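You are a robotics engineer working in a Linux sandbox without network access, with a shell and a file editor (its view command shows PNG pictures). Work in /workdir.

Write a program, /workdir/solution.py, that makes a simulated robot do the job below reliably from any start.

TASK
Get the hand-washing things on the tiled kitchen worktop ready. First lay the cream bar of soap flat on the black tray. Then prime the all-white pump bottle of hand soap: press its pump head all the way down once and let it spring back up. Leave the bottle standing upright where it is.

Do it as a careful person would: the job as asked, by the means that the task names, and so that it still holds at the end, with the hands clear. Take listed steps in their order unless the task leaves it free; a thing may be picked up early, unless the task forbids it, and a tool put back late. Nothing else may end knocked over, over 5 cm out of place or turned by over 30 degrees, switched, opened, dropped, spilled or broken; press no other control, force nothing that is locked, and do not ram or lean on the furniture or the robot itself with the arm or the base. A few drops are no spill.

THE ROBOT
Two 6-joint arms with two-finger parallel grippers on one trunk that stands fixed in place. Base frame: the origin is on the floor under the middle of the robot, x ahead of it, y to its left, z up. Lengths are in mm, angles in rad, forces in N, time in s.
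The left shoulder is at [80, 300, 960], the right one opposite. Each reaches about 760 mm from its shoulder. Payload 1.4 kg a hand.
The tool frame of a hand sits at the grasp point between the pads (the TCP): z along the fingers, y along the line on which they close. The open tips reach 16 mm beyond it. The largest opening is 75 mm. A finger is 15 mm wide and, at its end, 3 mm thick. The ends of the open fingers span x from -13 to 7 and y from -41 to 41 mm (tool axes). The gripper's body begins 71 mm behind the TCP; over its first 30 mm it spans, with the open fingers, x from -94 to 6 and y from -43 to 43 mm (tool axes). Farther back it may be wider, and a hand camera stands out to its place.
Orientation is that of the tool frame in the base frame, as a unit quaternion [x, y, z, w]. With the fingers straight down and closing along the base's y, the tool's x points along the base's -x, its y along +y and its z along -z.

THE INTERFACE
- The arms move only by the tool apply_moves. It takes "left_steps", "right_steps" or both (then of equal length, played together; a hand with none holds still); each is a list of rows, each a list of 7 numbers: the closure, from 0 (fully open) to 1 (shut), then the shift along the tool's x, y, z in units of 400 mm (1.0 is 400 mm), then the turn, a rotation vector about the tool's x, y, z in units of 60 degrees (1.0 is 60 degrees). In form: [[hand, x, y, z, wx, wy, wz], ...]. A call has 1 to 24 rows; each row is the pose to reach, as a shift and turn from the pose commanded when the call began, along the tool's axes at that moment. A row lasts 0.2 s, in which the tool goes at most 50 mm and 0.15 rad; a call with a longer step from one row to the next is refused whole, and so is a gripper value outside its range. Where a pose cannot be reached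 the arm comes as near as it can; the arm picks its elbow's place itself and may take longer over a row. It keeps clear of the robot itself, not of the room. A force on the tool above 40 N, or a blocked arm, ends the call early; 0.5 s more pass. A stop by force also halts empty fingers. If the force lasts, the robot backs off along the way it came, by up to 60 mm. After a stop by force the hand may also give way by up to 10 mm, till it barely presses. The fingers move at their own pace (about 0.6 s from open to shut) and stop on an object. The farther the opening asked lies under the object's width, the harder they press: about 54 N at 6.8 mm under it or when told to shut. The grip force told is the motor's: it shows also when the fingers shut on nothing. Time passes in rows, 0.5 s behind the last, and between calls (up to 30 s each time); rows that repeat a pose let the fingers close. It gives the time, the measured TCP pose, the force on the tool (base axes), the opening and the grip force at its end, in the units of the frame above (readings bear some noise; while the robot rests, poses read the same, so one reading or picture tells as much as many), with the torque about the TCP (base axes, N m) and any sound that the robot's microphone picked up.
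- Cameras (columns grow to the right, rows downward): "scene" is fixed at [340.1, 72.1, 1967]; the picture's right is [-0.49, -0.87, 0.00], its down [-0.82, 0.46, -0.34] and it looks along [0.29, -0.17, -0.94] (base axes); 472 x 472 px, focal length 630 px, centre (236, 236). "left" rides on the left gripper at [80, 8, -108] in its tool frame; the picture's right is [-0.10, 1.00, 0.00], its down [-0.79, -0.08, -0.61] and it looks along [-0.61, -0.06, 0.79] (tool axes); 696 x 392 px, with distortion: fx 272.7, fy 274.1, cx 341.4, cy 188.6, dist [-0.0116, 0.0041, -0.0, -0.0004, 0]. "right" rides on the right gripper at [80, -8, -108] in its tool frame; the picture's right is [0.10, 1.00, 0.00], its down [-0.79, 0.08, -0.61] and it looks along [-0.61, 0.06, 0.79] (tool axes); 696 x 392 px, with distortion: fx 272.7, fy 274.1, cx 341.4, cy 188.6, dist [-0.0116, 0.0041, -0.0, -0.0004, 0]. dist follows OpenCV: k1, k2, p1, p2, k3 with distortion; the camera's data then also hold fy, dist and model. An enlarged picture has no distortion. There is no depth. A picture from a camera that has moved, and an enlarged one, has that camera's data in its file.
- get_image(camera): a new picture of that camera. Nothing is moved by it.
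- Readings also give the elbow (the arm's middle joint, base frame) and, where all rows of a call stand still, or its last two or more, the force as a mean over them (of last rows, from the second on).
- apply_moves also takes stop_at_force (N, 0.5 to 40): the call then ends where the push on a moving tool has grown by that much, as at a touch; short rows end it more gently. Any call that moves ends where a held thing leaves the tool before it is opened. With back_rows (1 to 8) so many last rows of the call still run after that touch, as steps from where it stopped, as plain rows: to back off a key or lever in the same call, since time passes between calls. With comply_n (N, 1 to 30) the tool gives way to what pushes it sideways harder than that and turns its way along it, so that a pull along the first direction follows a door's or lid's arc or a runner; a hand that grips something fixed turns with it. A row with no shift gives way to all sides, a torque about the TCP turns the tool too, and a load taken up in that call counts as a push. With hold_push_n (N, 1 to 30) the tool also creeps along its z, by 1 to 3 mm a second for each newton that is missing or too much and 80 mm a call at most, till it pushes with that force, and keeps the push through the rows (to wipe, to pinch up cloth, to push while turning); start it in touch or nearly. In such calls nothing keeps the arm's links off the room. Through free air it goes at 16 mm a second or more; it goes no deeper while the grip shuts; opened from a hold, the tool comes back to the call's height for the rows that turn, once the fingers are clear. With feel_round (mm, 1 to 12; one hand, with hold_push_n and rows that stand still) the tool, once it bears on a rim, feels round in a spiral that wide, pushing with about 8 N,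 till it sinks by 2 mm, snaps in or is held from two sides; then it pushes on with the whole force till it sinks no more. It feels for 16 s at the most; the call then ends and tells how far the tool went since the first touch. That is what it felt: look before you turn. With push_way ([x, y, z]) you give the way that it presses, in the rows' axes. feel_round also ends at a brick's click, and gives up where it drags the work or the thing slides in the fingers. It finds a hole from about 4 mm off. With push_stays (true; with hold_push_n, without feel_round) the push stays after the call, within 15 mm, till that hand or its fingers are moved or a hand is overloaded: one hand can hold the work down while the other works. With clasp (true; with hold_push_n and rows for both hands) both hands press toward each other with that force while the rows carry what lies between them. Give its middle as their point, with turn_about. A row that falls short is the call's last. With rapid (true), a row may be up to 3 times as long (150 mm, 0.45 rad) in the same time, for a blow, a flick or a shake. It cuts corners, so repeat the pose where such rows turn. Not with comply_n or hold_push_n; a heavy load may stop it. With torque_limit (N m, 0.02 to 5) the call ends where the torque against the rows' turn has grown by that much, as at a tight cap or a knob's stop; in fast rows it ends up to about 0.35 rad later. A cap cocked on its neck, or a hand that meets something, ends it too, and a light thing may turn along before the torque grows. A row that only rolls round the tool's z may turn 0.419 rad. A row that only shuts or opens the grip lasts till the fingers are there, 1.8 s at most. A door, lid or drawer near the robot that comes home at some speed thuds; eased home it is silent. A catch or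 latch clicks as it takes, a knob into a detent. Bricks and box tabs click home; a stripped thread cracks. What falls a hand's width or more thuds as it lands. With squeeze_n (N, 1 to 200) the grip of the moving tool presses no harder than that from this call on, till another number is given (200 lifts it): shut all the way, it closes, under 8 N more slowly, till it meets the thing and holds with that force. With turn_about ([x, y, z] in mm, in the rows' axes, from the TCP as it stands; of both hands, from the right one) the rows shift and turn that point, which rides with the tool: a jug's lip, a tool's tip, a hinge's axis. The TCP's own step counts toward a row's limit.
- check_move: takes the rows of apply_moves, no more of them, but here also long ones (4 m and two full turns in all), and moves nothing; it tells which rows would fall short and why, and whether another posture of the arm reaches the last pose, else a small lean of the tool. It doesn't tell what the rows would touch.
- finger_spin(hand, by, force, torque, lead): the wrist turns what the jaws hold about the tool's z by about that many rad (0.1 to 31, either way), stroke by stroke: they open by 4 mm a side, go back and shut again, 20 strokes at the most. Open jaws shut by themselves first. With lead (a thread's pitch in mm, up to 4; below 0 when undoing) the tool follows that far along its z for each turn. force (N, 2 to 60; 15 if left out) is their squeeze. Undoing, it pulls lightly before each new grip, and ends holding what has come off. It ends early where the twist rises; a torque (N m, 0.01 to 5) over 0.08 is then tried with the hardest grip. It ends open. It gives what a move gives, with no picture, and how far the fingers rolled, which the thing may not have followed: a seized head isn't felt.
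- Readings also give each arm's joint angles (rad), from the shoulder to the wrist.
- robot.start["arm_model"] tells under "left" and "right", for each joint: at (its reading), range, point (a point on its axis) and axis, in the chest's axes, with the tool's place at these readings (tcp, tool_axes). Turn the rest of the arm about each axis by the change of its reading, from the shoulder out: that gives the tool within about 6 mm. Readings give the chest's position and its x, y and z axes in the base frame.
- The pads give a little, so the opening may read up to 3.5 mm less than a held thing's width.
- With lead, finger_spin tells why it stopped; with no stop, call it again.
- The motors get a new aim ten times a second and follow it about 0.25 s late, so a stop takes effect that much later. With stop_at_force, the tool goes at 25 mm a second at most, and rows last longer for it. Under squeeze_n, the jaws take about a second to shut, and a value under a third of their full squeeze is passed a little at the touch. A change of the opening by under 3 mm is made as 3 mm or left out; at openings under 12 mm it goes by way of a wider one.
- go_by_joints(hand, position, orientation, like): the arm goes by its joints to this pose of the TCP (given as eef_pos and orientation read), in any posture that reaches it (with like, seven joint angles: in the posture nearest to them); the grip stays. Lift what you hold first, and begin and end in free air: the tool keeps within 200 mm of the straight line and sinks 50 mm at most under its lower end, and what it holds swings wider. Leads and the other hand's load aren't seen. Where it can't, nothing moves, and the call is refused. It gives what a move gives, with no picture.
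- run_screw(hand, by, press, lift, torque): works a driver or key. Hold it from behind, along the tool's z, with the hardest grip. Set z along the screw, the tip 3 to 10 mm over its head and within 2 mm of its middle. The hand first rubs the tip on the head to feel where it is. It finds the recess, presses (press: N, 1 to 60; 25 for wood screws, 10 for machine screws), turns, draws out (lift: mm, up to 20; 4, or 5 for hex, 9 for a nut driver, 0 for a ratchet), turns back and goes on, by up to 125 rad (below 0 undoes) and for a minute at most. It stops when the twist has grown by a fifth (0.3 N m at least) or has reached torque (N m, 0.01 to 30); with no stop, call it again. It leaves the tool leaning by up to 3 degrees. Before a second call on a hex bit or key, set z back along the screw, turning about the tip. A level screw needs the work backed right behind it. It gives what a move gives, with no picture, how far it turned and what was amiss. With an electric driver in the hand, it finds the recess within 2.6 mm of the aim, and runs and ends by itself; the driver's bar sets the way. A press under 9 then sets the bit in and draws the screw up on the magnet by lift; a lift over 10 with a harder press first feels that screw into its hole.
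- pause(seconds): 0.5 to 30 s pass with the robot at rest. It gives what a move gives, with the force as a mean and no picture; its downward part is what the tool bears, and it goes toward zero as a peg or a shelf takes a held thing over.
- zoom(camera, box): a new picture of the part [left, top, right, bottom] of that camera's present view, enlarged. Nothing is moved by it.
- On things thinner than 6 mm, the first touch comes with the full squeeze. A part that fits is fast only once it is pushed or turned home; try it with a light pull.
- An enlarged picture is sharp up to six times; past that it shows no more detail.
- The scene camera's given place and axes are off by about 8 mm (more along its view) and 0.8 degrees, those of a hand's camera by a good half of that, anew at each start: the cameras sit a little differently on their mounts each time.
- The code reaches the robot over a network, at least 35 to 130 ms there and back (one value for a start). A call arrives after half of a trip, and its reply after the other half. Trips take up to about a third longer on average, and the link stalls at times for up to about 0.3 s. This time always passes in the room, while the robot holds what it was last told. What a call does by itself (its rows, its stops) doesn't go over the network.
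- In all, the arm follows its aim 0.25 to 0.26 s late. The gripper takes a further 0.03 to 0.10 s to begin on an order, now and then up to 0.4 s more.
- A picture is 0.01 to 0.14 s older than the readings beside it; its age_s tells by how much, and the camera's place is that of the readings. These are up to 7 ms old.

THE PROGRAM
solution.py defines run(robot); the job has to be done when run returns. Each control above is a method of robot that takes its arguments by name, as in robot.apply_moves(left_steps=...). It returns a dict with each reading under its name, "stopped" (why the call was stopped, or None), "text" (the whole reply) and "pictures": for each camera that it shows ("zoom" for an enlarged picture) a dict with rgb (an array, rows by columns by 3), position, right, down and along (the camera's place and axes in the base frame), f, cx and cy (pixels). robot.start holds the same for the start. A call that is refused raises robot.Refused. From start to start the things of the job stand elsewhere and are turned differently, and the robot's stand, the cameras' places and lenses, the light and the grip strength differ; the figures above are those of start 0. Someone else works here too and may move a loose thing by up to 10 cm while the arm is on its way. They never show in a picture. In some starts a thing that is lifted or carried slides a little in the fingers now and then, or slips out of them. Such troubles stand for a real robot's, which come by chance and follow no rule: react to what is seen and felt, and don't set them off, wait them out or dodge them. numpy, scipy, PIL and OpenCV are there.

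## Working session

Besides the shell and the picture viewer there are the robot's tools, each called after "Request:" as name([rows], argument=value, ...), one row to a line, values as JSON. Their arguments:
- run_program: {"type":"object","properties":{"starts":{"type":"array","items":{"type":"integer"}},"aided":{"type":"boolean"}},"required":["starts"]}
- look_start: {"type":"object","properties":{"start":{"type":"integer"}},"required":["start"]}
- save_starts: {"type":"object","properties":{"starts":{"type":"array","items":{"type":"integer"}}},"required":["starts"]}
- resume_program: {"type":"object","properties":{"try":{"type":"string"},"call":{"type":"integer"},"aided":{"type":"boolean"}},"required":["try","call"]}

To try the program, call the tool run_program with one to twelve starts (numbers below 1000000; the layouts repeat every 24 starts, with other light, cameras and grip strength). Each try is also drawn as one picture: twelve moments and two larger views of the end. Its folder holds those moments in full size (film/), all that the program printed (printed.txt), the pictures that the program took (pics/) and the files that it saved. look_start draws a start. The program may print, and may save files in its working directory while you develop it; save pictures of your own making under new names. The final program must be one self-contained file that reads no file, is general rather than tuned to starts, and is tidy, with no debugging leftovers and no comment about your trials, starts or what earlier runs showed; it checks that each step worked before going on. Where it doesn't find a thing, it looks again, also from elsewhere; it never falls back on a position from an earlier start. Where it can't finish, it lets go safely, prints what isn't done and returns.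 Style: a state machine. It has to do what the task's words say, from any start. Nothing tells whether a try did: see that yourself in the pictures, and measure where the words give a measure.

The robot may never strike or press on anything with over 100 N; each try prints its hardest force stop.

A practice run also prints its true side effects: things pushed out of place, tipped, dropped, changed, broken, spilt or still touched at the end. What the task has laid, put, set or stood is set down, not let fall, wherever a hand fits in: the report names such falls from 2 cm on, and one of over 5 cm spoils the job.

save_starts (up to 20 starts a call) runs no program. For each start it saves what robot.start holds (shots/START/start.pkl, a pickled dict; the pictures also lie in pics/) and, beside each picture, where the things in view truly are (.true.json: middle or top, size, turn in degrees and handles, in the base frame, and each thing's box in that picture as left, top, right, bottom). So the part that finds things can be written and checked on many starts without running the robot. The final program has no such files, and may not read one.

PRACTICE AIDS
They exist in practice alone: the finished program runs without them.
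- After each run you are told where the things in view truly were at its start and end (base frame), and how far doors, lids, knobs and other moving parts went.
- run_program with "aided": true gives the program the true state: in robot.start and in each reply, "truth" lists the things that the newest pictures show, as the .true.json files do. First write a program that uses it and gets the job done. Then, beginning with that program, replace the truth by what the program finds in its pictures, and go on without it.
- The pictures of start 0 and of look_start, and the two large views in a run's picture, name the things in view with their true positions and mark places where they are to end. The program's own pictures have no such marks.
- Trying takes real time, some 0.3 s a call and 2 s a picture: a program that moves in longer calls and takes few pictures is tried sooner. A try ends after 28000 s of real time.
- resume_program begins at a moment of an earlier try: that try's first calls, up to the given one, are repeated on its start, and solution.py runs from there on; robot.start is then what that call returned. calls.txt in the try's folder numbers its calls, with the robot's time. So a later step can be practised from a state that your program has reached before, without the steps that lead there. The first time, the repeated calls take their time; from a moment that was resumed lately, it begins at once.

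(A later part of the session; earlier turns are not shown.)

```bash
cd /workdir && cat parts/p3*.py parts/p4*.py
```

```text
class Tiles:
    """The worktop's tile pattern as seen from above; it tells where a hand's camera truly is."""
    STEP = 1.5
    PATCH = 15

    def __init__(self, views):
        self.points = ground(self.STEP, TOP)
        self.pattern = np.zeros(self.points.shape[:2], np.float32)
        self.seen = np.zeros(self.pattern.shape, bool)
        tiled = np.zeros(self.pattern.shape, np.uint8)
        for view in views:
            tones, seen = view.plan(self.points)
            bright, usual, _ = tile_tones(view)
            self.pattern[seen] = self.detail(tones[..., 1], seen)[seen]
            tiled[seen] = ((tones[..., 0] > bright - 0.5) & (tones[..., 2] < 0.25))[seen]
            self.seen |= seen
        tiled = cv2.morphologyEx(tiled, cv2.MORPH_CLOSE, np.ones((9, 9), np.uint8))
        self.tiled = cv2.morphologyEx(tiled, cv2.MORPH_OPEN, np.ones((15, 15), np.uint8))
        self.room_map = cv2.distanceTransform(self.tiled, cv2.DIST_L2, 5) * self.STEP

    def detail(self, blue, seen):
        weight = seen.astype(np.float32)
        fine, coarse = (blur(blue * weight, size / self.STEP) / np.maximum(blur(weight, size / self.STEP), 1e-3)
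                        for size in (1.5, 10))
        return (fine - coarse) * weight

    def room(self, points):
        """How far these points lie inside the tiled top, away from sink, hob, tray and edge."""
        return sample(self.room_map, ((points[..., :2] - self.points[0, 0, :2]) / self.STEP)[..., ::-1])

    def in_sight(self, view, points):
        """Which points of the worktop a hand's camera sees from near and steeply enough."""
        d = points - view.p
        near = np.hypot(d[..., 0], d[..., 1]) < min(330, 5.5 * (view.p[2] - TOP))
        return near & (d @ view.R[:, 2] > 20) & view.shows(view.project(points))

    def matches(self, view, search):
        """Where patches of the picture fall on the worktop, and where they are in the pattern."""
        half, n = self.PATCH, int(search / self.STEP)
        seen = self.in_sight(view, self.points)
        detail = self.detail(view.plan(self.points)[0][..., 1], seen)
        whole = cv2.blur(seen.astype(np.float32), (2 * half + 1,) * 2, borderType=cv2.BORDER_CONSTANT) > 0.9
        pattern = np.pad(self.pattern, n)
        pairs = []
        for i, j in np.argwhere(whole[::11, ::11]) * 11:
            patch = detail[i - half:i + half + 1, j - half:j + half + 1]
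            if patch.shape != (2 * half + 1,) * 2 or patch.std() < 0.008:
                continue
            area = pattern[i - half:i + half + 1 + 2 * n, j - half:j + half + 1 + 2 * n]
            likeness = cv2.matchTemplate(area, patch, cv2.TM_CCOEFF_NORMED)
            a, b = np.unravel_index(likeness.argmax(), likeness.shape)
            if likeness[a, b] > 0.55 and 0 < a < 2 * n and 0 < b < 2 * n:
                before, peak, after = np.transpose([likeness[a - 1:a + 2, b], likeness[a, b - 1:b + 2]])
                shift = np.array([a, b]) - n + 0.5 * (before - after) / np.minimum(before - 2 * peak + after, -1e-6)
                pairs.append((self.points[i, j], self.points[i, j] + np.r_[shift * self.STEP, 0]))
        return np.reshape(pairs, (-1, 2, 3)).transpose(1, 0, 2)

    @staticmethod
    def resect(view, expected, seen_at, truly_at, tolerance):
        """The view moved so that most patches fall on their places, and how many of them do."""
        rays = (seen_at - view.p) @ view.R
        rng = np.random.default_rng(0)

        def misses(p, R):
            d = rays @ R.T
            return (p + d * (TOP - p[2]) / np.minimum(d[:, 2:], -1e-3) - truly_at)[:, :2]

        agree, pose = np.zeros(len(rays), bool), None
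        for _ in range(250 if len(rays) >= 6 else 0):
            k = rng.choice(len(rays), 3, replace=False)
            _, turns, shifts = cv2.solveP3P(truly_at[k] - view.p, rays[k, :2] / rays[k, 2:], np.eye(3), None,
                                            cv2.SOLVEPNP_AP3P)
            for r, t in zip(turns, shifts):
                R = cv2.Rodrigues(r)[0].T
                p = view.p - R @ t.ravel()
                if np.linalg.norm(p - expected.p) < 70 and np.trace(R.T @ expected.R) > 1 + 2 * np.cos(13 * DEG):
                    near = np.linalg.norm(misses(p, R), axis=1) < tolerance
                    if near.sum() > agree.sum():
                        agree, pose = near, (p, R)
        if agree.sum() < 6:
            return view, 0

        def nudged(v):
            return pose[0] + v[:3], matrix(v[3:] / 150) @ pose[1]

        best = least_squares(lambda v: misses(*nudged(v))[agree].ravel(), np.zeros(6), loss='soft_l1',
                             f_scale=tolerance / 4)
        return view.moved(*nudged(best.x)), agree.sum()

    def locate(self, expected):
        """The view from where it was truly taken, or None if too few tiles are known again."""
        for pitch, rise in (0, 0), (4, 0), (-4, 0), (0, -15), (0, 15), (4, -15), (-4, 15), (8, 0), (-8, 0):
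            view = expected.moved(expected.p + rise * UP, expected.R @ turn(0, pitch * DEG))
            for search, tolerance in (50, 5), (14, 3), (6, 1.5):
                seen_at, truly_at = self.matches(view, search)
                view, count = self.resect(view, expected, seen_at, truly_at, tolerance)
                if not count:
                    break
            if count >= max(20, 0.5 * len(seen_at)):
                return view
        return None


FINGER_EDGE = np.array([[7, 45.7, -18.7], [7, 42.4, -4.7], [7, 39.5, 12.5], [5, 38.8, 16], [1, 37.2, 15.7],
                        [-9.5, 37.4, 10.3], [-29, 37.8, -12.7]])


def finger_offset(views):
    """How far the open fingers seem to lie from their place, in views given in the tool frame."""
    steps = np.r_[np.arange(0.1, 2, 0.15), np.arange(2.25, 4, 0.3), np.arange(4.2, 6, 0.12)]
    edge, ahead = (np.transpose([np.interp(steps + lead, range(len(FINGER_EDGE)), c) for c in FINGER_EDGE.T])
                   for lead in (0, 0.02))
    edge, ahead = (np.stack([points, points * [1, -1, 1]]) for points in (edge, ahead))
    along = views[0].project(ahead) - views[0].project(edge)
    normals = along[..., ::-1] * [1, -1] / np.linalg.norm(along, axis=-1, keepdims=True)
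    tones = [blur(view.tones, 0.8) for view in views]

    def merit(offsets, gap):
        uv = views[0].project(edge + offsets[..., None, None, :])
        return np.mean([contrast(sample(t, uv - gap * normals) / 3, sample(t, uv + gap * normals) / 3).mean((-1, -2))
                        for t in tones], 0)

    across = np.arange(-14, 14.1, 1.0)
    offsets = np.transpose(combinations(across, across, np.arange(-15, 16, 3.0))) @ views[0].R.T
    best = offsets[merit(offsets, 1.8).argmax()]
    found = minimize(lambda offset: -merit(offset, 1.0), best, method='Nelder-Mead',
                     options=dict(initial_simplex=best + np.eye(4, 3), xatol=0.1, fatol=1))
    return found.x, -found.fun


# ---------------------------------------------------------------- moving an arm

def line(poses, steps):
    """Poses along straight legs through the given ones, without the first."""
    poses = np.asarray(poses, float)
    shares = np.linspace(0, 1, steps + 1)[1:, None]
    return np.concatenate([a + (b - a) * shares for a, b in zip(poses[:-1], poses[1:])])


def tool_frame(pose):
    """Place and axes of the tool for a pose: the fingertip's x, y, z, then heading, tilt and roll."""
    R = attitude(pose[..., 3], pose[..., 4], pose[..., 5])
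    return pose[..., :3] - R @ TIP, R


def raised(pose, height):
    return pose + np.multiply.outer(height, [0, 0, 1, 0, 0, 0])


class Calibration:
    """How an arm truly stands: offsets of its six joints and its base, which vary with posture."""
    STEADY = np.r_[np.full(6, 2.5 * DEG), 12, 12, 3] ** 2
    VARYING = np.r_[np.full(3, 0.4 * DEG), np.full(3, 0.8 * DEG), 1.5, 1.5, 1] ** 2
    NOISE = np.r_[0.8, 0.8, 0.8, np.full(3, 0.4 * DEG)] ** 2
    REACH = 0.7

    def __init__(self, kinematics):
        self.kinematics = kinematics
        self.postures, self.frames, self.weights = np.zeros((0, 6)), [], np.zeros((0, 9))

    def covariance(self, q):
        likeness = np.exp(-((q[..., None, :] - self.postures) ** 2).sum(-1) / (2 * self.REACH ** 2))
        return self.STEADY + likeness[..., None] * self.VARYING

    def offsets(self, q):
        return (self.covariance(q) * self.weights).sum(-2)

    def frame(self, q):
        """The true place and axes of the tool at these joint readings."""
        offsets = self.offsets(q)
        p, R = self.kinematics.forward(q + offsets[..., :6])
        return p + offsets[..., 6:], R

    def readings(self, p, R):
        """The joint readings at which the tool is truly at this place."""
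        q = self.kinematics.inverse(p, R)
        for _ in range(3):
            offsets = self.offsets(q)
            q = self.kinematics.inverse(p - offsets[..., 6:], R) - offsets[..., :6]
        return q

    def learn(self, q, p, R):
        """Take in that the tool was seen at this place with these joint readings."""
        self.postures, self.weights = np.vstack([self.postures, q]), np.vstack([self.weights, np.zeros(9)])
        self.frames.append((p, R))
        n = len(self.frames)
        seen_p, seen_R = map(np.array, zip(*self.frames))
        for _ in range(3):
            offsets = self.offsets(self.postures)
            p, R = self.frame(self.postures)
            H = np.dstack([self.kinematics.jacobian(self.postures + offsets[:, :6]), np.tile(np.eye(6, 3), (n, 1, 1))])
            misses = np.c_[seen_p - p, rotvec(seen_R @ transposed(R))] + apply(H, offsets)
            gram = np.einsum('iak,ijk,jbk->iajb', H, self.covariance(self.postures), H).reshape(6 * n, 6 * n)
            shares = np.linalg.solve(gram + np.diag(np.tile(self.NOISE, n)), misses.ravel())
            self.weights = apply(transposed(H), shares.reshape(n, 6))


class Arm:
    """One arm with its gripper and camera. Its poses are true ones, in the overhead camera's frame."""

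    def __init__(self, robot, hand):
        self.robot, self.hand = robot, hand
        self.kinematics = Kinematics(robot.start, hand)
        self.calibration = Calibration(self.kinematics)
        self.closure = 0.0
        self.note(robot.start)
        self.aim = self.q
        p, R = self.kinematics.forward(self.q)
        view = View(robot.start['pictures'][hand])
        self.first_view = view.moved(R.T @ (view.p - p), R.T @ view.R)
        self.camera_place = self.first_view.p
        outward = np.sign(self.kinematics.base[1]) * 10 * DEG
        self.home = np.r_[self.kinematics.base[:2] + 320 * level(outward)[:2], 985, outward, 35 * DEG, 0]

    def note(self, reply):
        self.q = self.kinematics.angles(reply[self.hand + '_joint angles'])
        self.opening = reply[self.hand + '_opening']

    def pose(self):
        p, R = self.calibration.frame(self.q)
        return np.r_[p + R @ TIP, np.arctan2(R[1, 2], R[0, 2]), np.arccos(-R[2, 2]), np.arctan2(R[2, 1], -R[2, 0])]

    def base_offset(self):
        return self.calibration.offsets(self.q)[6:]

    def joints(self, pose):
        """The true joint angles for these poses."""
        p, R = tool_frame(pose)
        return self.kinematics.inverse(p - self.base_offset(), R)

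    def readings(self, pose):
        return self.calibration.readings(*tool_frame(pose))

    def send(self, aims, **options):
        """Play one row for each set of joint aims. Gives why the robot stopped, or None."""
        for first in range(0, len(aims), 24):
            p0, R0 = self.kinematics.forward(self.aim)
            part = aims[first:first + 24].copy()
            part[:, 2] = np.maximum(part[:, 2], Kinematics.STRAIGHT + 0.06)
            p, R = self.kinematics.forward(part)
            rows = np.c_[np.full(len(p), self.closure), (p - p0) @ R0 / 400, rotvec(R0.T @ R) / (60 * DEG)]
            reply = self.robot.apply_moves(**{self.hand + '_steps': rows.tolist()}, **options)
            self.note(reply)
            self.aim = self.q if reply['stopped'] else part[-1]
            if reply['stopped']:
                return reply['stopped']
        return None

    def follow(self, aims, stride, rest=1):
        """Go through these joint aims, at most stride mm a row and gently at both ends."""
        aims = np.vstack([self.aim, aims])
        p, R = self.kinematics.forward(aims)
        lengths = np.max([np.linalg.norm(np.diff(p, axis=0), axis=1),
                          330 * np.linalg.norm(rotvec(transposed(R[:-1]) @ R[1:]), axis=1),
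                          160 * np.abs(np.diff(aims, axis=0)).max(1)], 0)
        way = np.r_[0, np.cumsum(lengths + 1e-6)]
        count = int(np.ceil(way[-1] / stride)) + 1
        strides = np.r_[0.5, np.ones(count - 2), 0.5]
        marks = np.r_[np.cumsum(strides) / strides.sum(), np.ones(rest)] * way[-1]
        stopped = self.send(np.transpose([np.interp(marks, way, joint) for joint in aims.T]))
        if stopped:
            raise Trouble(f'the {self.hand} arm {stopped}')

    def move(self, *poses, stride=30):
        """Move along straight legs through these poses."""
        self.follow(self.readings(line([self.pose(), *poses], 16)), stride)

    def settle(self, pose, tolerance=1.5):
        """Shift the aim until the fingertip has come to rest at this pose."""
        goal = self.readings(pose)
        for _ in range(5):
            if np.linalg.norm(self.pose()[:3] - pose[:3]) < tolerance:
                break
            self.follow([self.aim + goal - self.q], 10)

    def go_home(self):
        """Go the last stretch to the home pose by the joints, which also fixes the aim anew."""
        p, R = tool_frame(self.home)
        self.note(self.robot.go_by_joints(hand=self.hand, position=p.tolist(),
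                                          orientation=Rotation.from_matrix(R).as_quat().tolist()))
        self.aim = self.kinematics.inverse(p, R)

    def grip(self, closure, **options):
        self.closure = closure
        self.send(np.tile(self.aim, (5, 1)), **options)

    def picture(self):
        """What the hand's camera sees, placed where the arm is thought to be."""
        p, R = self.calibration.frame(self.q)
        view = View(self.robot.get_image(camera=self.hand)['pictures'][self.hand])
        return view.moved(p + R @ self.camera_place, R @ self.first_view.R)

    def find_fingers(self):
        """Correct the camera's place on the hand by where it sees the open fingers."""
        view = self.picture().moved(self.first_view.p, self.first_view.R)
        offset, merit = finger_offset([self.first_view, view])
        if merit > 0.3:
            self.camera_place = self.first_view.p - offset

    def look(self, tiles):
        """A picture from the hand, and whether its tiles told where the hand truly is."""
        expected = self.picture()
        view = tiles.locate(expected)
        if view is None:
            return expected, False
        R = view.R @ self.first_view.R.T
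        self.calibration.learn(self.q, view.p - R @ self.camera_place, R)
        return view, True
```

```bash
cd /workdir && cat parts/p5*.py
```

```text
# ---------------------------------------------------------------- keeping clear

# The hand as balls (x, y, z, radius) in the tool frame; a finger's y counts from its pad.
FINGER_BALLS = np.array([[3, 1, 13, 3], [2, 2, 3, 4.5], [0, 3, -8, 6], [-1, 4, -20, 7], [-2, 8, -35, 8],
                         [-6, 1, 9, 3], [-3, 13, -52, 9], [-3, 17, -66, 9], [-17, 2, -4, 4], [-30, 4, -22, 6],
                         [-52, 8, -42, 8], [-75, 14, -62, 12]])
BODY_BALLS = np.r_[np.transpose(combinations([-86, -44, -2], [-35, 0, 35], [-79], [9])),
                   np.transpose(combinations([-82, -6], [-32, 32], [-97], [13])),
                   [[80, -10, -108, 19], [80, 10, -108, 19], [55, 0, -115, 14], [28, 0, -118, 15],
                    [-44, 0, -125, 36], [-44, 0, -166, 40]]]
FOREARM_RADIUS = 39.0
RELEASE = 59.0


def hand_balls(opening):
    fingers = [(FINGER_BALLS + [0, opening / 2, 0, 0]) * [1, side, 1, 1] for side in (1, -1)]
    return np.vstack(fingers + [BODY_BALLS])


def both(a, b):
    """Signed distance from a solid bounded by two distances that stand square to each other."""
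    return np.hypot(np.maximum(a, 0), np.maximum(b, 0)) + np.minimum(np.maximum(a, b), 0)


@dataclass
class Layout:
    """Where the things are, each as (x, y, yaw), and the height of what the soap lies on."""
    tray: np.ndarray
    bottle: np.ndarray
    soap: np.ndarray = None
    soap_base: float = TOP

    def off_tray(self, points):
        return outside(local(self.tray, points), TRAY_HALF, TRAY_CORNER)

    def off_bottle(self, points):
        return outside(local(self.bottle, points), BOTTLE_HALF, 7)

    def gap(self, points, touching=()):
        """How far these points are from all things but those named, less a margin for each."""
        z = points[..., 2]
        tray, axis = self.off_tray(points), np.linalg.norm(points[..., :2] - self.bottle[:2], axis=-1)
        gaps = {'top': both(FRONT - 20 - points[..., 0], z - TOP) - 1,
                'floor': both(tray, z - TRAY_FLOOR) - 1,
                'rim': both(np.abs(tray + 3) - 3, z - TRAY_RIM) - 2,
                'bottle': both(self.off_bottle(points), z - TRAY_FLOOR - BOTTLE_HEIGHT - 10) - 10,
                'pump': both(axis - SPOUT - 4, np.abs(z - HEAD + 15) - 15) - 8}
        if self.soap is not None:
            gaps['soap'] = both(outside(local(self.soap, points), SOAP_HALF - 9, 1),
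                                np.abs(z - self.soap_base - SOAP_HEIGHT / 2) - 3) - 9 - 4
        return np.min([gap for name, gap in gaps.items() if name not in touching], 0)

    def clearance(self, arm, poses, balls, touching=()):
        """The least gap of the hand and the forearm in each of these poses."""
        p, R, joints, _ = arm.kinematics.chain(arm.joints(poses))
        shares = np.linspace(0.4, 1, 4)[:, None]
        forearm = joints[..., 2:3, :] * (1 - shares) + joints[..., 3:4, :] * shares
        centres = np.concatenate([p[..., None, :] + balls[:, :3] @ transposed(R), forearm], -2) + arm.base_offset()
        return (self.gap(centres, touching) - np.r_[balls[:, 3], np.full(4, FOREARM_RADIUS)]).min(-1)


def soap_outline(places):
    corners = outline(SOAP_HALF, SOAP_CORNER, steps=3)
    return placed(np.asarray(places)[..., None, :], np.r_[corners, (corners[2::3] + np.roll(corners[::3], -1, 0)) / 2])


def strain(arm, poses):
    """A cost for poses near the end of the arm's reach; infinite beyond it."""
    slack = arm.kinematics.slack(arm.joints(poses))
    return np.where(slack > 0.18, 8 * np.maximum(0.5 - slack, 0), np.inf)


def cheapest(costs, further):
    """The index and total of the least cost, with further(indices) added to it; or (None, inf)."""
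    order = np.argsort(costs)[:np.isfinite(costs).sum()]
    best, least = None, np.inf
    for first in range(0, len(order), 200):
        batch = order[first:first + 200]
        if costs[batch[0]] >= least:
            break
        totals = costs[batch] + further(batch)
        if totals.min() < least:
            best, least = batch[totals.argmin()], totals.min()
    return best, least


def crowding(clearance, wanted):
    return np.where(clearance >= 0, 3 * np.maximum(1 - clearance / wanted, 0), np.inf)


def withdrawn(arm, pose, distance, height):
    """The pose drawn in toward the shoulder to at most this distance, and at least this high."""
    back = np.maximum(arm.kinematics.distance(pose) - distance, 0) * level(arm.kinematics.bearing(pose))
    return np.r_[pose[:2] - back[:2], max(pose[2], height), pose[3:]]


def find_route(arm, layout, goal):
    """Poses that lead the empty hand to the goal, well clear of everything."""
    start, balls = arm.pose(), hand_balls(arm.opening)
    routes = []
    for distance in (800, 620, 540, 470, 400):
        for rise in (0, 25, 60, 120):
            ends = [withdrawn(arm, pose, distance, pose[2] + rise) for pose in (start, goal)]
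            for middle in ([], [np.r_[ends[0][:2], max(start[2], goal[2]) + rise, ends[0][3:]]]):
                routes.append([ends[0], *middle, ends[1], goal])
    best, least = None, np.inf
    for route in routes:
        poses = line([start, *route], 14)
        apart = np.min([np.linalg.norm(poses[:, :3] - end[:3], axis=1) for end in (start, goal)], 0)
        lack = np.maximum(np.minimum(0.5 * apart, 30) - layout.clearance(arm, poses, balls), 0).max()
        length = np.linalg.norm(np.diff([start, *route], axis=0)[:, :3], axis=1).sum()
        if arm.kinematics.slack(arm.joints(poses[apart > 10])).min(initial=1) > 0.05 and lack + length / 100 < least:
            best, least = route, lack + length / 100
    if best is None:
        raise Trouble(f'there is no way for the {arm.hand} arm')
    return best


# ---------------------------------------------------------------- planning the moves

def poses_at(points, heading, tilt, roll=0.0):
    return np.stack(np.broadcast_arrays(*np.moveaxis(points, -1, 0), heading, tilt, roll), -1)


def plan_survey(arm, layout, tiles):
    """Poses well clear of everything from which the hand's camera sees many tiles, the best first."""
    bearing, distance, tilt = combinations(np.arange(-45, 46, 5) * DEG, np.arange(500, 621, 20), np.radians([25, 35]))
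    tips = arm.kinematics.base * [1, 1, 0] + distance[:, None] * level(bearing) + (TOP + 75) * UP
    poses = poses_at(tips, bearing, tilt)
    poses = poses[(strain(arm, poses) == 0) & (layout.clearance(arm, poses, hand_balls(OPENING)) > 45)]
    points = tiles.points[::12, ::12].reshape(-1, 3)
    points = points[tiles.room(points) > 15]
    counts = []
    for p, R in zip(*tool_frame(poses)):
        view = arm.first_view.moved(p + R @ arm.camera_place, R @ arm.first_view.R)
        counts.append(tiles.in_sight(view, points).sum())
    return poses[np.argsort(counts)[::-1]]


@dataclass
class Hold:
    """How the soap is held: the fingers' tilt, and their tips' place along it and above its underside."""
    tilt: float
    along: float
    cost: float
    height: float = 5.0

    def poses(self, places, base, skew=0.0, lean=0.0):
        """The poses that hold the soap at these places; their yaw points away from the arm."""
        tips = placed(places, np.array([self.along, 0, self.height])) + np.multiply.outer(base, UP)
        return poses_at(tips, places[..., 2] + skew, self.tilt + lean)


HOLDS = [Hold(36 * DEG, -3, 0), Hold(28 * DEG, -3, 0), Hold(42 * DEG, -4, 0.5), Hold(20 * DEG, -2, 1),
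         Hold(46 * DEG, -8, 2), Hold(48 * DEG, -14, 4), Hold(49 * DEG, -19, 7)]


def drawn_back(poses, distance):
    """The poses drawn back along the fingers."""
    back = -distance * tool_frame(poses)[1][..., 2]
    return poses + np.concatenate([back, 0 * back], -1)


def plan_grasp(arm, layout, hold):
    """The pose in which this arm takes the soap with this hold, and its cost."""
    bearing = arm.kinematics.bearing(layout.soap)
    skew, rise = combinations(np.radians([0, -6, 6, -12, 12]), [0, 3, 6, 10, 14])
    place = np.r_[layout.soap[:2], bearing + half_turns(layout.soap[2] - bearing)]
    poses = hold.poses(np.tile(place, (len(skew), 1)), layout.soap_base + rise, skew)
    balls = hand_balls(OPENING)

    def further(k):
        gaps = [layout.clearance(arm, drawn_back(poses[k], back), balls, ['soap']) for back in (0, 20, 50)]
        return crowding(np.min(gaps, 0), 1)

    costs = hold.cost + (skew / (7 * DEG)) ** 2 + rise + strain(arm, poses)
    on_rim = np.ptp(np.sign(layout.off_tray(soap_outline(place)) + 3)) > 0
    best, cost = cheapest(np.where(on_rim | (rise <= 3), costs, np.inf), further)
    return (None if best is None else poses[best]), cost


def plan_put(arm, layout, hold, places, base, costs):
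    """The best of these places to lay the held soap down at: the pose, the place and the cost."""
    options = [(0, 0), (0, 3), (4, 0), (4, 4), (7, 5), (9, 9)]
    lean, rise = np.repeat(options, len(places), 0).T
    places, costs = np.tile(places, (len(options), 1)), np.tile(costs, len(options))
    poses = hold.poses(places, base + rise, lean=lean * DEG)
    balls = hand_balls(RELEASE)

    def further(k):
        gaps = [layout.clearance(arm, moved, balls, ['soap', 'floor'])
                for moved in (poses[k], raised(poses[k], 30), drawn_back(poses[k], 50))]
        return crowding(np.min(gaps, 0), 3)

    best, cost = cheapest(costs + 0.7 * lean + 0.5 * rise + strain(arm, poses), further)
    return (None, None, cost) if best is None else (poses[best], places[best], cost)


def places_before(arm, points, turns):
    """Soap places at these points, turned by each of these angles from the arm's bearing."""
    yaws = arm.kinematics.bearing(points)[:, None] + turns
    return np.c_[np.repeat(points[:, :2], len(turns), 0), yaws.ravel()]


def plan_put_on_tray(arm, layout, hold):
    points = placed(layout.tray, np.transpose(combinations(np.arange(-117, 118, 6), np.arange(-66, 67, 4), [0])))
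    places = places_before(arm, points[arm.kinematics.distance(points) < 750], np.arange(-40, 41, 10) * DEG)
    edges = soap_outline(places)
    inside = -layout.off_tray(edges).max(-1, initial=-np.inf) - TRAY_WALL
    apart = layout.off_bottle(edges).min(-1, initial=np.inf)
    costs = np.maximum(20 - inside, 0) ** 2 / 25 + np.maximum(40 - apart, 0) ** 2 / 130
    usable = (inside > 2) & (apart > 6)
    return plan_put(arm, layout, hold, places[usable], TRAY_FLOOR, costs[usable])


class Handiness:
    """Judges how well the soap lies for being taken: in mm beyond an easy reach, so less is better."""
    TURNS = np.arange(0, 91, 5) * DEG

    def __init__(self, arms, layout, tiles):
        self.arms, self.layout, self.tiles = arms, layout, tiles
        tray_costs = [min(hold.cost + plan_put_on_tray(arm, layout, hold)[2] for hold in HOLDS[2::2]) for arm in arms]
        if not np.isfinite(min(tray_costs)):
            raise Trouble('no place on the tray is within reach')
        self.placers = [arm for arm, cost in zip(arms, tray_costs) if cost <= min(tray_costs) + 6]
        kinematics, distances = arms[0].kinematics, np.arange(350, 760, 2.0)
        turns, distance = np.meshgrid(self.TURNS, distances, indexing='ij')
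        places = np.dstack([kinematics.base[0] + distance, kinematics.base[1] + 0 * distance, turns])
        slack = kinematics.slack(kinematics.inverse(*tool_frame(HOLDS[4].poses(places, TOP))))
        self.reach = np.where(slack > 0.3, distance, distances[0]).max(1)

    def overreach(self, arm, places):
        turned = np.abs(half_turns(places[..., 2] - arm.kinematics.bearing(places)))
        reach = np.interp(turned, self.TURNS, self.reach)
        return arm.kinematics.distance(places) - reach

    def room(self, places):
        """How far the soap lies from the tray and from the ends of the tiles."""
        edges = soap_outline(places)
        return np.minimum(self.tiles.room(edges), self.layout.off_tray(edges)).min(-1)

    def __call__(self, places, arms):
        costs = [np.maximum(self.overreach(arm, places), -35) + 12 * (arm not in self.placers) for arm in arms]
        beside_tray = self.layout.off_tray(soap_outline(places)).min(-1)
        return np.min(costs, 0) + np.maximum(25 - beside_tray, 0)


def plan_put_on_tiles(arm, layout, hold, handiness):
    """A place on the tiles from which an arm that reaches the tray can take the soap."""
    points = np.transpose(combinations(np.arange(FRONT + 30, 700, 10), np.arange(-330, 330, 10), [0]))
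    places = places_before(arm, points, np.arange(-60, 61, 10) * DEG)
    room = handiness.room(places)
    places, room = places[room > 8], room[room > 8]
    costs = (handiness(places, handiness.placers) + 35) / 5 + np.maximum(25 - room, 0) / 5
    return plan_put(arm, layout, hold, places, TOP, costs + np.linalg.norm(places[:, :2] - layout.soap[:2], axis=1) / 200)


PUSH_STEP = 3.0
PUSH_ATTITUDES = [(32, 0, 0), (42, 0, 0), (49, 0, 1), (56, 45, 3), (56, -45, 3), (62, 65, 5), (62, -65, 5),
                  (68, 85, 8), (68, -85, 8)]  # tilt, roll, cost


def footprint(poses):
    """The shut fingers as discs at the soap's height: centres and radii."""
    p, R = tool_frame(poses)
    balls = hand_balls(0)[np.r_[0:6, len(FINGER_BALLS):len(FINGER_BALLS) + 6]]
    centres = p[..., None, :] + balls[:, :3] @ transposed(R)
    over = np.maximum(np.abs(centres[..., 2] - TOP - SOAP_HEIGHT / 2) - 3, 0)
    square = (balls[:, 3] + 9) ** 2 - over ** 2
    return centres[..., :2], np.where(square > 0, np.sqrt(np.abs(square)) - 9, -1000)


def slide(soap, centres, radii, ways, friction, steps):
    """The soap's places, step by step, while discs push it slowly along these ways."""
    gyration = 26.0
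    places, n = np.tile(soap, (len(ways), 1)), np.arange(len(ways))
    course = []
    for step in range(1, steps + 1):
        uv = local(places[:, None], centres + step * PUSH_STEP * ways[:, None])
        depths = radii - outside(uv, SOAP_HALF, SOAP_CORNER)
        deepest = depths.argmax(1)
        uv, depth = uv[n, deepest], np.maximum(depths[n, deepest], 0)
        core = np.clip(uv, SOAP_CORNER - SOAP_HALF, SOAP_HALF - SOAP_CORNER)
        normal = (core - uv) / (np.linalg.norm(core - uv, axis=1, keepdims=True) + 1e-9)
        tangent = normal[:, ::-1] * [-1, 1]
        lever = (core - SOAP_CORNER * normal)[:, ::-1] * [-1, 1] / gyration
        way = local(places * [0, 0, 1], ways)
        stuck = way - lever * ((lever * way).sum(1) / (1 + (lever ** 2).sum(1)))[:, None]
        slant = (stuck * tangent).sum(1) / np.maximum((stuck * normal).sum(1), 1e-6)
        force = normal + np.clip(slant, -friction, friction)[:, None] * tangent
        twist = (lever * force).sum(1)
        amount = depth / np.maximum(1 + twist * (lever * normal).sum(1), 0.3)
        places = places + amount[:, None] * np.c_[local(places * [0, 0, -1], force), twist / gyration]
        course.append(places)
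    return np.stack(course, 1)


def plan_push(arm, layout, handiness):
    """The push with shut fingers that leaves the soap handiest: first pose, last pose and cost."""
    steps, soap = 30, layout.soap
    angle, aside, kind = combinations(np.arange(0, 360, 15) * DEG, np.arange(-42, 43, 6.0), range(len(PUSH_ATTITUDES)))
    tilt, roll, costs = np.array(PUSH_ATTITUDES, float)[kind].T
    ways = level(angle)
    poses = poses_at(np.r_[soap[:2], TOP + 9] + aside[:, None] * level(angle + np.pi / 2),
                     arm.kinematics.bearing(soap), tilt * DEG, roll * DEG)

    centres, radii = footprint(poses)
    backs = np.arange(90, -20, -2.0)
    touches = np.array([(outside(local(soap, centres - back * ways[:, None, :2]), SOAP_HALF, SOAP_CORNER)
                         - radii).min(1) < 9 for back in backs])
    poses[:, :3] -= (backs[touches.argmax(0)] + 2)[:, None] * ways
    usable = touches.any(0) & np.isfinite(strain(arm, poses))
    poses, ways, costs = poses[usable], ways[usable], costs[usable]
    if not usable.any():
        return None, None, np.inf

    lengths = PUSH_STEP * np.arange(1, steps + 1)
    ends = poses[:, None] + lengths[:, None] * np.c_[ways, 0 * ways][:, None]
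    costs = costs[:, None] + 0.1 * lengths + np.maximum.accumulate(strain(arm, ends), 1)
    centres, radii = footprint(poses)
    least_room = min(handiness.room(soap) - 1, 10)
    trials = [(0.2, 3), (0.2, -3), (0.6, 3), (0.6, -3)]
    for friction, miss in trials:
        course = slide(soap, centres + miss * ways[:, None, 1::-1] * [-1, 1], radii, ways[:, :2], friction, steps)
        cramped = np.maximum.accumulate(np.maximum(least_room - handiness.room(course), 0), 1)
        costs = costs + (handiness(course, handiness.arms) + 10 * cramped) / len(trials)

    def further(k):
        first, last, balls = poses[k // steps], ends.reshape(-1, 6)[k], hand_balls(0)
        gaps = [layout.clearance(arm, pose, balls, touching)
                for pose, touching in ((first, []), ((first + last) / 2, ['soap']), (last, ['soap']))]
        return crowding(np.min(gaps, 0), 3) + strain(arm, raised(first, 30)) + strain(arm, raised(last, 30))

    best, cost = cheapest(costs.ravel(), further)
    return (None, None, cost) if best is None else (poses[best // steps], ends.reshape(-1, 6)[best], cost)


def carry_route(arm, layout, hold, goal):
    """Poses that carry the soap low over the worktop to above the goal, round the bottle."""
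    start = arm.pose()
    body = np.transpose(combinations([-25, 0, 25], [-12, 12], [12])) - [hold.along, 0, hold.height]
    balls = np.r_[hand_balls(2 * SOAP_HALF[1]), np.c_[body @ attitude(0, hold.tilt) + TIP, np.full(6, 13)]]
    best, least = None, np.inf
    for bow, share in itertools.product((0, 25, 50, 80, 120), (0.5, 0.25, 0.75, 1)):
        middle = start + (goal - start) * share
        route = [withdrawn(arm, middle, arm.kinematics.distance(middle) - bow, goal[2]), goal]
        poses = line([start, *route], 16)
        lack = np.maximum(8 - layout.clearance(arm, poses, balls, ['soap', 'top', 'floor', 'rim']), 0).max()
        cost = lack + max(FRONT + 10 - poses[:, 0].min(), 0) / 10 + bow / 50
        if cost < least:
            best, least = route, cost
    return best


def plan_press(arm, layout):
    """The pose with the fingertips lying nearly level on the pump head, and its cost."""
    heading = arm.kinematics.bearing(layout.bottle)
    pose = poses_at(np.r_[layout.bottle[:2], HEAD] + 5 * level(heading), heading, 84 * DEG)
    pose = raised(pose, 4)
    return pose, strain(arm, pose) + arm.kinematics.distance(pose) / 100
```

```bash
cd /workdir && cat parts/p6*.py; cat dev.py
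```

```text
# ---------------------------------------------------------------- looking from above

class Overhead:
    """The fixed camera over the worktop."""

    def __init__(self, robot):
        self.robot = robot
        self.correction = np.zeros(3)
        self.given = View(robot.start['pictures']['scene'])

    def corrected(self, picture):
        view = View(picture)
        return view.moved(view.p + self.correction, view.R)

    def whole(self):
        return self.corrected(self.robot.get_image(camera='scene')['pictures']['scene'])

    def around(self, point, reach):
        """An enlarged view of all within this reach of the point."""
        half = reach * self.given.scale(point)
        middle = np.clip(self.given.project(point - self.correction), half, self.given.size - half)
        box = np.r_[middle - half, middle + half].tolist()
        return self.corrected(self.robot.zoom(camera='scene', box=box)['pictures']['zoom'])

    def sweep(self, shift=0.0):
        """Enlarged views that together cover the worktop before the robot."""
        return [self.around(np.array([x + shift, y + shift, TOP]), 160) for x in (620, 820) for y in (-270, -30, 210)]

    def find_distance(self, whole):
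        """Correct the camera's place along its view by the size at which it sees the tray."""
        place = self.find_tray(whole)
        _, height, _ = fit_tray(self.around(np.r_[place[:2], TOP], 200), place, rise=15)
        self.correction = self.given.R[:, 2] * (height - TOP) / -self.given.R[2, 2]

    def find_tray(self, whole):
        place, _, merit = max((fit_tray(whole, guess) for _, guess in tray_places(whole)), key=lambda fit: fit[2])
        if merit < 0.4:
            raise Trouble('the tray is not in sight')
        return place

    def find_bottle(self, whole, tray):
        for _, guess in bottle_places(whole, tray)[:3]:
            place, merit = fit_bottle(self.around(np.r_[guess[:2], TOP + 90], 90), guess, TRAY_FLOOR)
            if merit > 0.5:
                return place
        raise Trouble('no upright bottle is in sight')

    def find_soap(self, layout, views):
        """The soap's place and the height of what it lies on, or None."""
        def base(place):
            return TRAY_FLOOR if layout.off_tray(place) < 0 else TOP

        found = [(score, place, view) for view in views for score, place in soap_places(view)
                 if layout.off_bottle(place) > 20]
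        fits = [fit_soap(view, place, base(place)) for _, place, view in sorted(found, key=lambda f: -f[0])[:5]]
        for place, merit in sorted(fits, key=lambda fit: -fit[1])[:2]:
            if merit > 0.05:
                place, merit = fit_soap(self.around(np.r_[place[:2], TOP + 12], 80), place, base(place), shift=3)
                if merit > 0.15 and layout.off_bottle(place) > 20:
                    return place, base(place)
        return None


# ---------------------------------------------------------------- the job

PRESS_FORCE = 20.0


class Job:
    """The state machine: each state is a method that gives the next state."""

    def __init__(self, robot):
        self.robot = robot
        self.arms = [Arm(robot, 'left'), Arm(robot, 'right')]
        self.overhead = Overhead(robot)
        self.tiles = self.layout = self.arm = self.hold = self.goal = None
        self.soap_expected = None
        self.soap_laid = self.primed = False

    def run(self):
        state, troubles = self.prepare, 0
        for _ in range(150):
            try:
                state = state()
            except (Trouble, self.robot.Refused) as trouble:
                print(f'{state.__name__}: {trouble}')
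                troubles += 1
                state = self.recover if troubles < 10 else None
            if state is None:
                break
        if not self.soap_laid:
            print('Not done: the soap does not lie flat on the tray.')
        if not self.primed:
            print('Not done: the pump is not primed.')

    # States

    def prepare(self):
        """Take both hands out of the overhead camera's view."""
        rows = [[0, 0, 0, -rise / 400, 0, 0, 0] for rise in (20, 40, 60, 80)]
        self.robot.apply_moves(left_steps=rows, right_steps=rows)
        for arm in self.arms:
            arm.go_home()
            arm.find_fingers()
        self.overhead.find_distance(self.overhead.whole())
        return self.survey

    def survey(self):
        """Find the tray, the bottle and the soap from above."""
        whole = self.overhead.whole()
        tray = self.overhead.find_tray(whole)
        layout = Layout(tray, self.overhead.find_bottle(whole, tray))
        found = None
        if self.soap_expected is not None and np.linalg.norm((tray - self.layout.tray)[:2]) < 10:
            found = self.overhead.find_soap(layout, [self.overhead.around(np.r_[self.soap_expected[:2], TOP], 130)])
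        if found is None:
            views = self.overhead.sweep()
            self.tiles = Tiles(views)
            found = self.overhead.find_soap(layout, views) or self.overhead.find_soap(layout, self.overhead.sweep(50))
        self.layout = layout
        if found is None:
            raise Trouble('the soap is not in sight')
        layout.soap, layout.soap_base = found
        self.soap_expected = layout.soap
        self.soap_laid = layout.off_tray(soap_outline(layout.soap)).max() < -TRAY_WALL + 2
        if not self.soap_laid:
            return self.choose
        return None if self.primed else self.press

    def choose(self):
        """Take the soap to the tray if an arm can; else hand it on, or first push it within reach."""
        layout = self.layout
        handiness = Handiness(self.arms, layout, self.tiles)
        grasps = [(cost, arm, hold) for arm in self.arms for hold in HOLDS
                  for _, cost in [plan_grasp(arm, layout, hold)] if np.isfinite(cost)]
        direct = [(cost + plan_put_on_tray(arm, layout, hold)[2], arm, hold) for cost, arm, hold in grasps
                  if arm in handiness.placers]
        cost, self.arm, self.hold = min(direct, key=lambda plan: plan[0], default=(np.inf, None, None))
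        if np.isfinite(cost):
            self.goal = plan_put_on_tray(self.arm, layout, self.hold)[:2]
            return self.pick
        for _, self.arm, self.hold in sorted(grasps, key=lambda plan: plan[0]):
            *self.goal, cost = plan_put_on_tiles(self.arm, layout, self.hold, handiness)
            if np.isfinite(cost):
                return self.pick
        *self.goal, cost, self.arm = min(((*plan_push(arm, layout, handiness), arm) for arm in self.arms),
                                         key=lambda plan: plan[2])
        if not np.isfinite(cost):
            raise Trouble('the soap is out of reach')
        return self.push

    def push(self):
        arm, (first, last) = self.arm, self.goal
        self.get_bearings(arm)
        arm.grip(1)
        self.approach(arm, raised(first, 30))
        self.sight_soap(arm)
        arm.move(first, stride=10)
        arm.settle(first)
        arm.move(last, stride=6)
        back = last + (first - last) * min(1, 10 / np.linalg.norm(first - last))
        arm.move(back, raised(back, 35), stride=12)
        self.retire(arm)
        return self.survey

    def pick(self):
        arm, layout = self.arm, self.layout
        self.get_bearings(arm)
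        arm.grip(0)
        self.approach(arm, drawn_back(plan_grasp(arm, layout, self.hold)[0], 50))
        self.sight_soap(arm)
        pose, cost = plan_grasp(arm, layout, self.hold)
        if not np.isfinite(cost):
            raise Trouble('the soap is out of reach')
        arm.move(drawn_back(pose, 12), pose, stride=10)
        arm.settle(pose)
        arm.grip(1)
        self.check_hold(arm)
        return self.carry

    def carry(self):
        arm, (pose, place) = self.arm, self.goal
        lifted = arm.pose()
        lifted[2] = max(lifted[2], TRAY_RIM + self.hold.height) + 10
        arm.move(lifted, stride=10)
        arm.settle(lifted, 3)
        self.check_hold(arm)
        above = np.r_[pose[:2], max(lifted[2], pose[2] + 15), pose[3:]]
        arm.move(*carry_route(arm, self.layout, self.hold, above), stride=15)
        self.soap_expected = place
        arm.settle(above)
        self.check_hold(arm)
        arm.look(self.tiles)
        return self.put

    def put(self):
        arm, (pose, _) = self.arm, self.goal
        arm.move(raised(pose, 8), stride=8)
        arm.settle(raised(pose, 8))
        arm.move(raised(pose, -6), stride=5)
        arm.grip(1 - RELEASE / OPENING)
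        arm.move(drawn_back(arm.pose(), 50), stride=10)
        self.retire(arm)
        return self.survey

    def press(self):
        (pose, cost), arm = min(((plan_press(arm, self.layout), arm) for arm in self.arms), key=lambda plan: plan[0][1])
        self.arm = arm
        self.get_bearings(arm)
        arm.grip(1)
        for back, rise in ((90, 10), (45, 20), (0, 20)):
            self.approach(arm, raised(drawn_back(pose, back), rise), look=False)
            arm.picture()
        self.retire(arm)
        self.primed = True
        return None

    def recover(self):
        arm = self.arm
        if arm is not None:
            arm.grip(0)
            arm.move(raised(arm.pose(), 30), stride=10)
            self.retire(arm)
        return self.survey

    # Steps that several states share

    def get_bearings(self, arm):
        """Before an arm first comes near anything, find where its hand truly is."""
        if arm.calibration.frames:
            return
        for pose in plan_survey(arm, self.layout, self.tiles)[:12:4]:
            arm.move(*find_route(arm, self.layout, pose))
            if arm.look(self.tiles)[1]:
                return
        raise Trouble(f'the {arm.hand} camera does not know the tiles again')

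    def approach(self, arm, pose, look=True):
        arm.move(*find_route(arm, self.layout, pose))
        arm.settle(pose, 3)

    def sight_soap(self, arm):
        view, _ = arm.look(self.tiles)

    def check_hold(self, arm):
        if not 2 * SOAP_HALF[1] - 8 < arm.opening < 2 * SOAP_HALF[1] + 12:
            raise Trouble(f'the {arm.hand} hand does not hold the soap')

    def retire(self, arm):
        arm.move(*find_route(arm, self.layout, arm.home))
        arm.go_home()
        self.arm = None


def run(robot):
    Job(robot).run()
"""Development wrapper: runs main.py, logs every call and state to files."""
import sys,pickle,time,traceback
import numpy as np
import main
np.set_printoptions(precision=1,suppress=True,linewidth=220)
LOG=[]; P6=np.array([1,1,1,1/main.DEG,1/main.DEG,1/main.DEG]); D=np.array([1,1,1/main.DEG])
def say(*a):
    with open('trace.txt','a') as f: print(*a,file=f)
class Spy:
    def __init__(s,r): s._r=r; s.start=r.start; s.Refused=r.Refused; s.n=0; s.truth={t['name']:t for t in r.start.get('truth') or []}; s.last=r.start
    def __getattr__(s,k):
        f=getattr(s._r,k)
        def g(**kw):
            r=f(**kw); s.n+=1; s.last=r
            for t in r.get('truth') or []: s.truth[t['name']]=t
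            LOG.append(('call',k,kw,r))
            if r.get('stopped'): say('   STOP',s.n,r['stopped'][:110])
            snd=[f'{x}:{r[x]}' for x in r if 'sound' in x or 'hear' in x or 'short' in x]
            if snd: say('   ',s.n,snd)
            return r
        return g
def wrap(cls,name,after):
    f=getattr(cls,name)
    def g(s,*a,**k):
        r=f(s,*a,**k); after(s,r,*a,**k); return r
    g.__name__=name; setattr(cls,name,g)
def tr(spy,n):
    t=spy.truth.get(n); return None if t is None else np.r_[t['centre'],t.get('yaw',0),t.get('tilt',0)]
def install(spy):
    A=main.Arm; J=main.Job
    f0=A.send
    def send(s,aims,**o):
        q0,a0=s.q.copy(),s.aim.copy(); r=f0(s,aims,**o); LOG.append(('send',s.hand,q0,a0,aims,s.q.copy(),r)); return r
    A.send=send
    f1=A.look
    def look(s,tiles):
        p0=s.pose(); t=time.time(); v,ok=f1(s,tiles); LOG.append(('look',s.hand,s.q.copy(),ok,v.p,v.R,spy.n,s.pose()))
        say('   look',spy.n,s.hand,ok,'pose',s.pose()*P6,'moved',(s.pose()-p0)*P6,'%.1fs'%(time.time()-t)); return v,ok
    A.look=look
    f2=A.picture
    def picture(s):
        v=f2(s); LOG.append(('pic',s.hand,s.q.copy(),v.p,v.R,spy.n,s.pose())); return v
    A.picture=picture
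    f3=A.settle
    def settle(s,pose,*a,**k):
        e0=(s.pose()-pose)[:3]; n=spy.n; r=f3(s,pose,*a,**k); say('   settle',spy.n,e0,'->',(s.pose()-pose)*P6,spy.n-n); return r
    A.settle=settle
    wrap(A,'grip',lambda s,r,c,**k: say('   grip',spy.n,s.hand,round(c,2),s.opening))
    for name in STATES:
        def mk(name):
            f=getattr(J,name)
            def g(s):
                t=time.time(); say('>',name,spy.n,s.arm.hand if s.arm else '',(s.hold if name=='pick' else ''),*([np.array(x)*(P6 if len(x)==6 else D) for x in s.goal] if name in('pick','push') else []))
                if s.layout: LOG.append(('state',name,spy.n,main.copy.deepcopy(s.layout),s.goal))
                try: r=f(s)
                except (main.Trouble,spy.Refused) as e: say('  TROUBLE',e); raise
                if name=='survey':
                    L=s.layout; say('   soap',L.soap*D,'tray',L.tray*D,'bottle',L.bottle*D,'| true',tr(spy,'bar of soap'),tr(spy,'lacquer tray'),tr(spy,'hand soap bottle'),'%.0fs'%(time.time()-t))
                return r
            g.__name__=name; setattr(J,name,g)
        if hasattr(J,name): mk(name)
STATES=['prepare','survey','choose','push','drag','pick','carry','put','press','aim_at_pump','stroke','recover','search']
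def run(robot,fn=None):
    spy=Spy(robot); install(spy); LOG.append(('start',robot.start))
    main.say=say
    try: (fn or main.run)(spy)
    except Exception: say(traceback.format_exc()); print(traceback.format_exc()[-400:])
    finally: pickle.dump(LOG,open('log.pkl','wb'))
```

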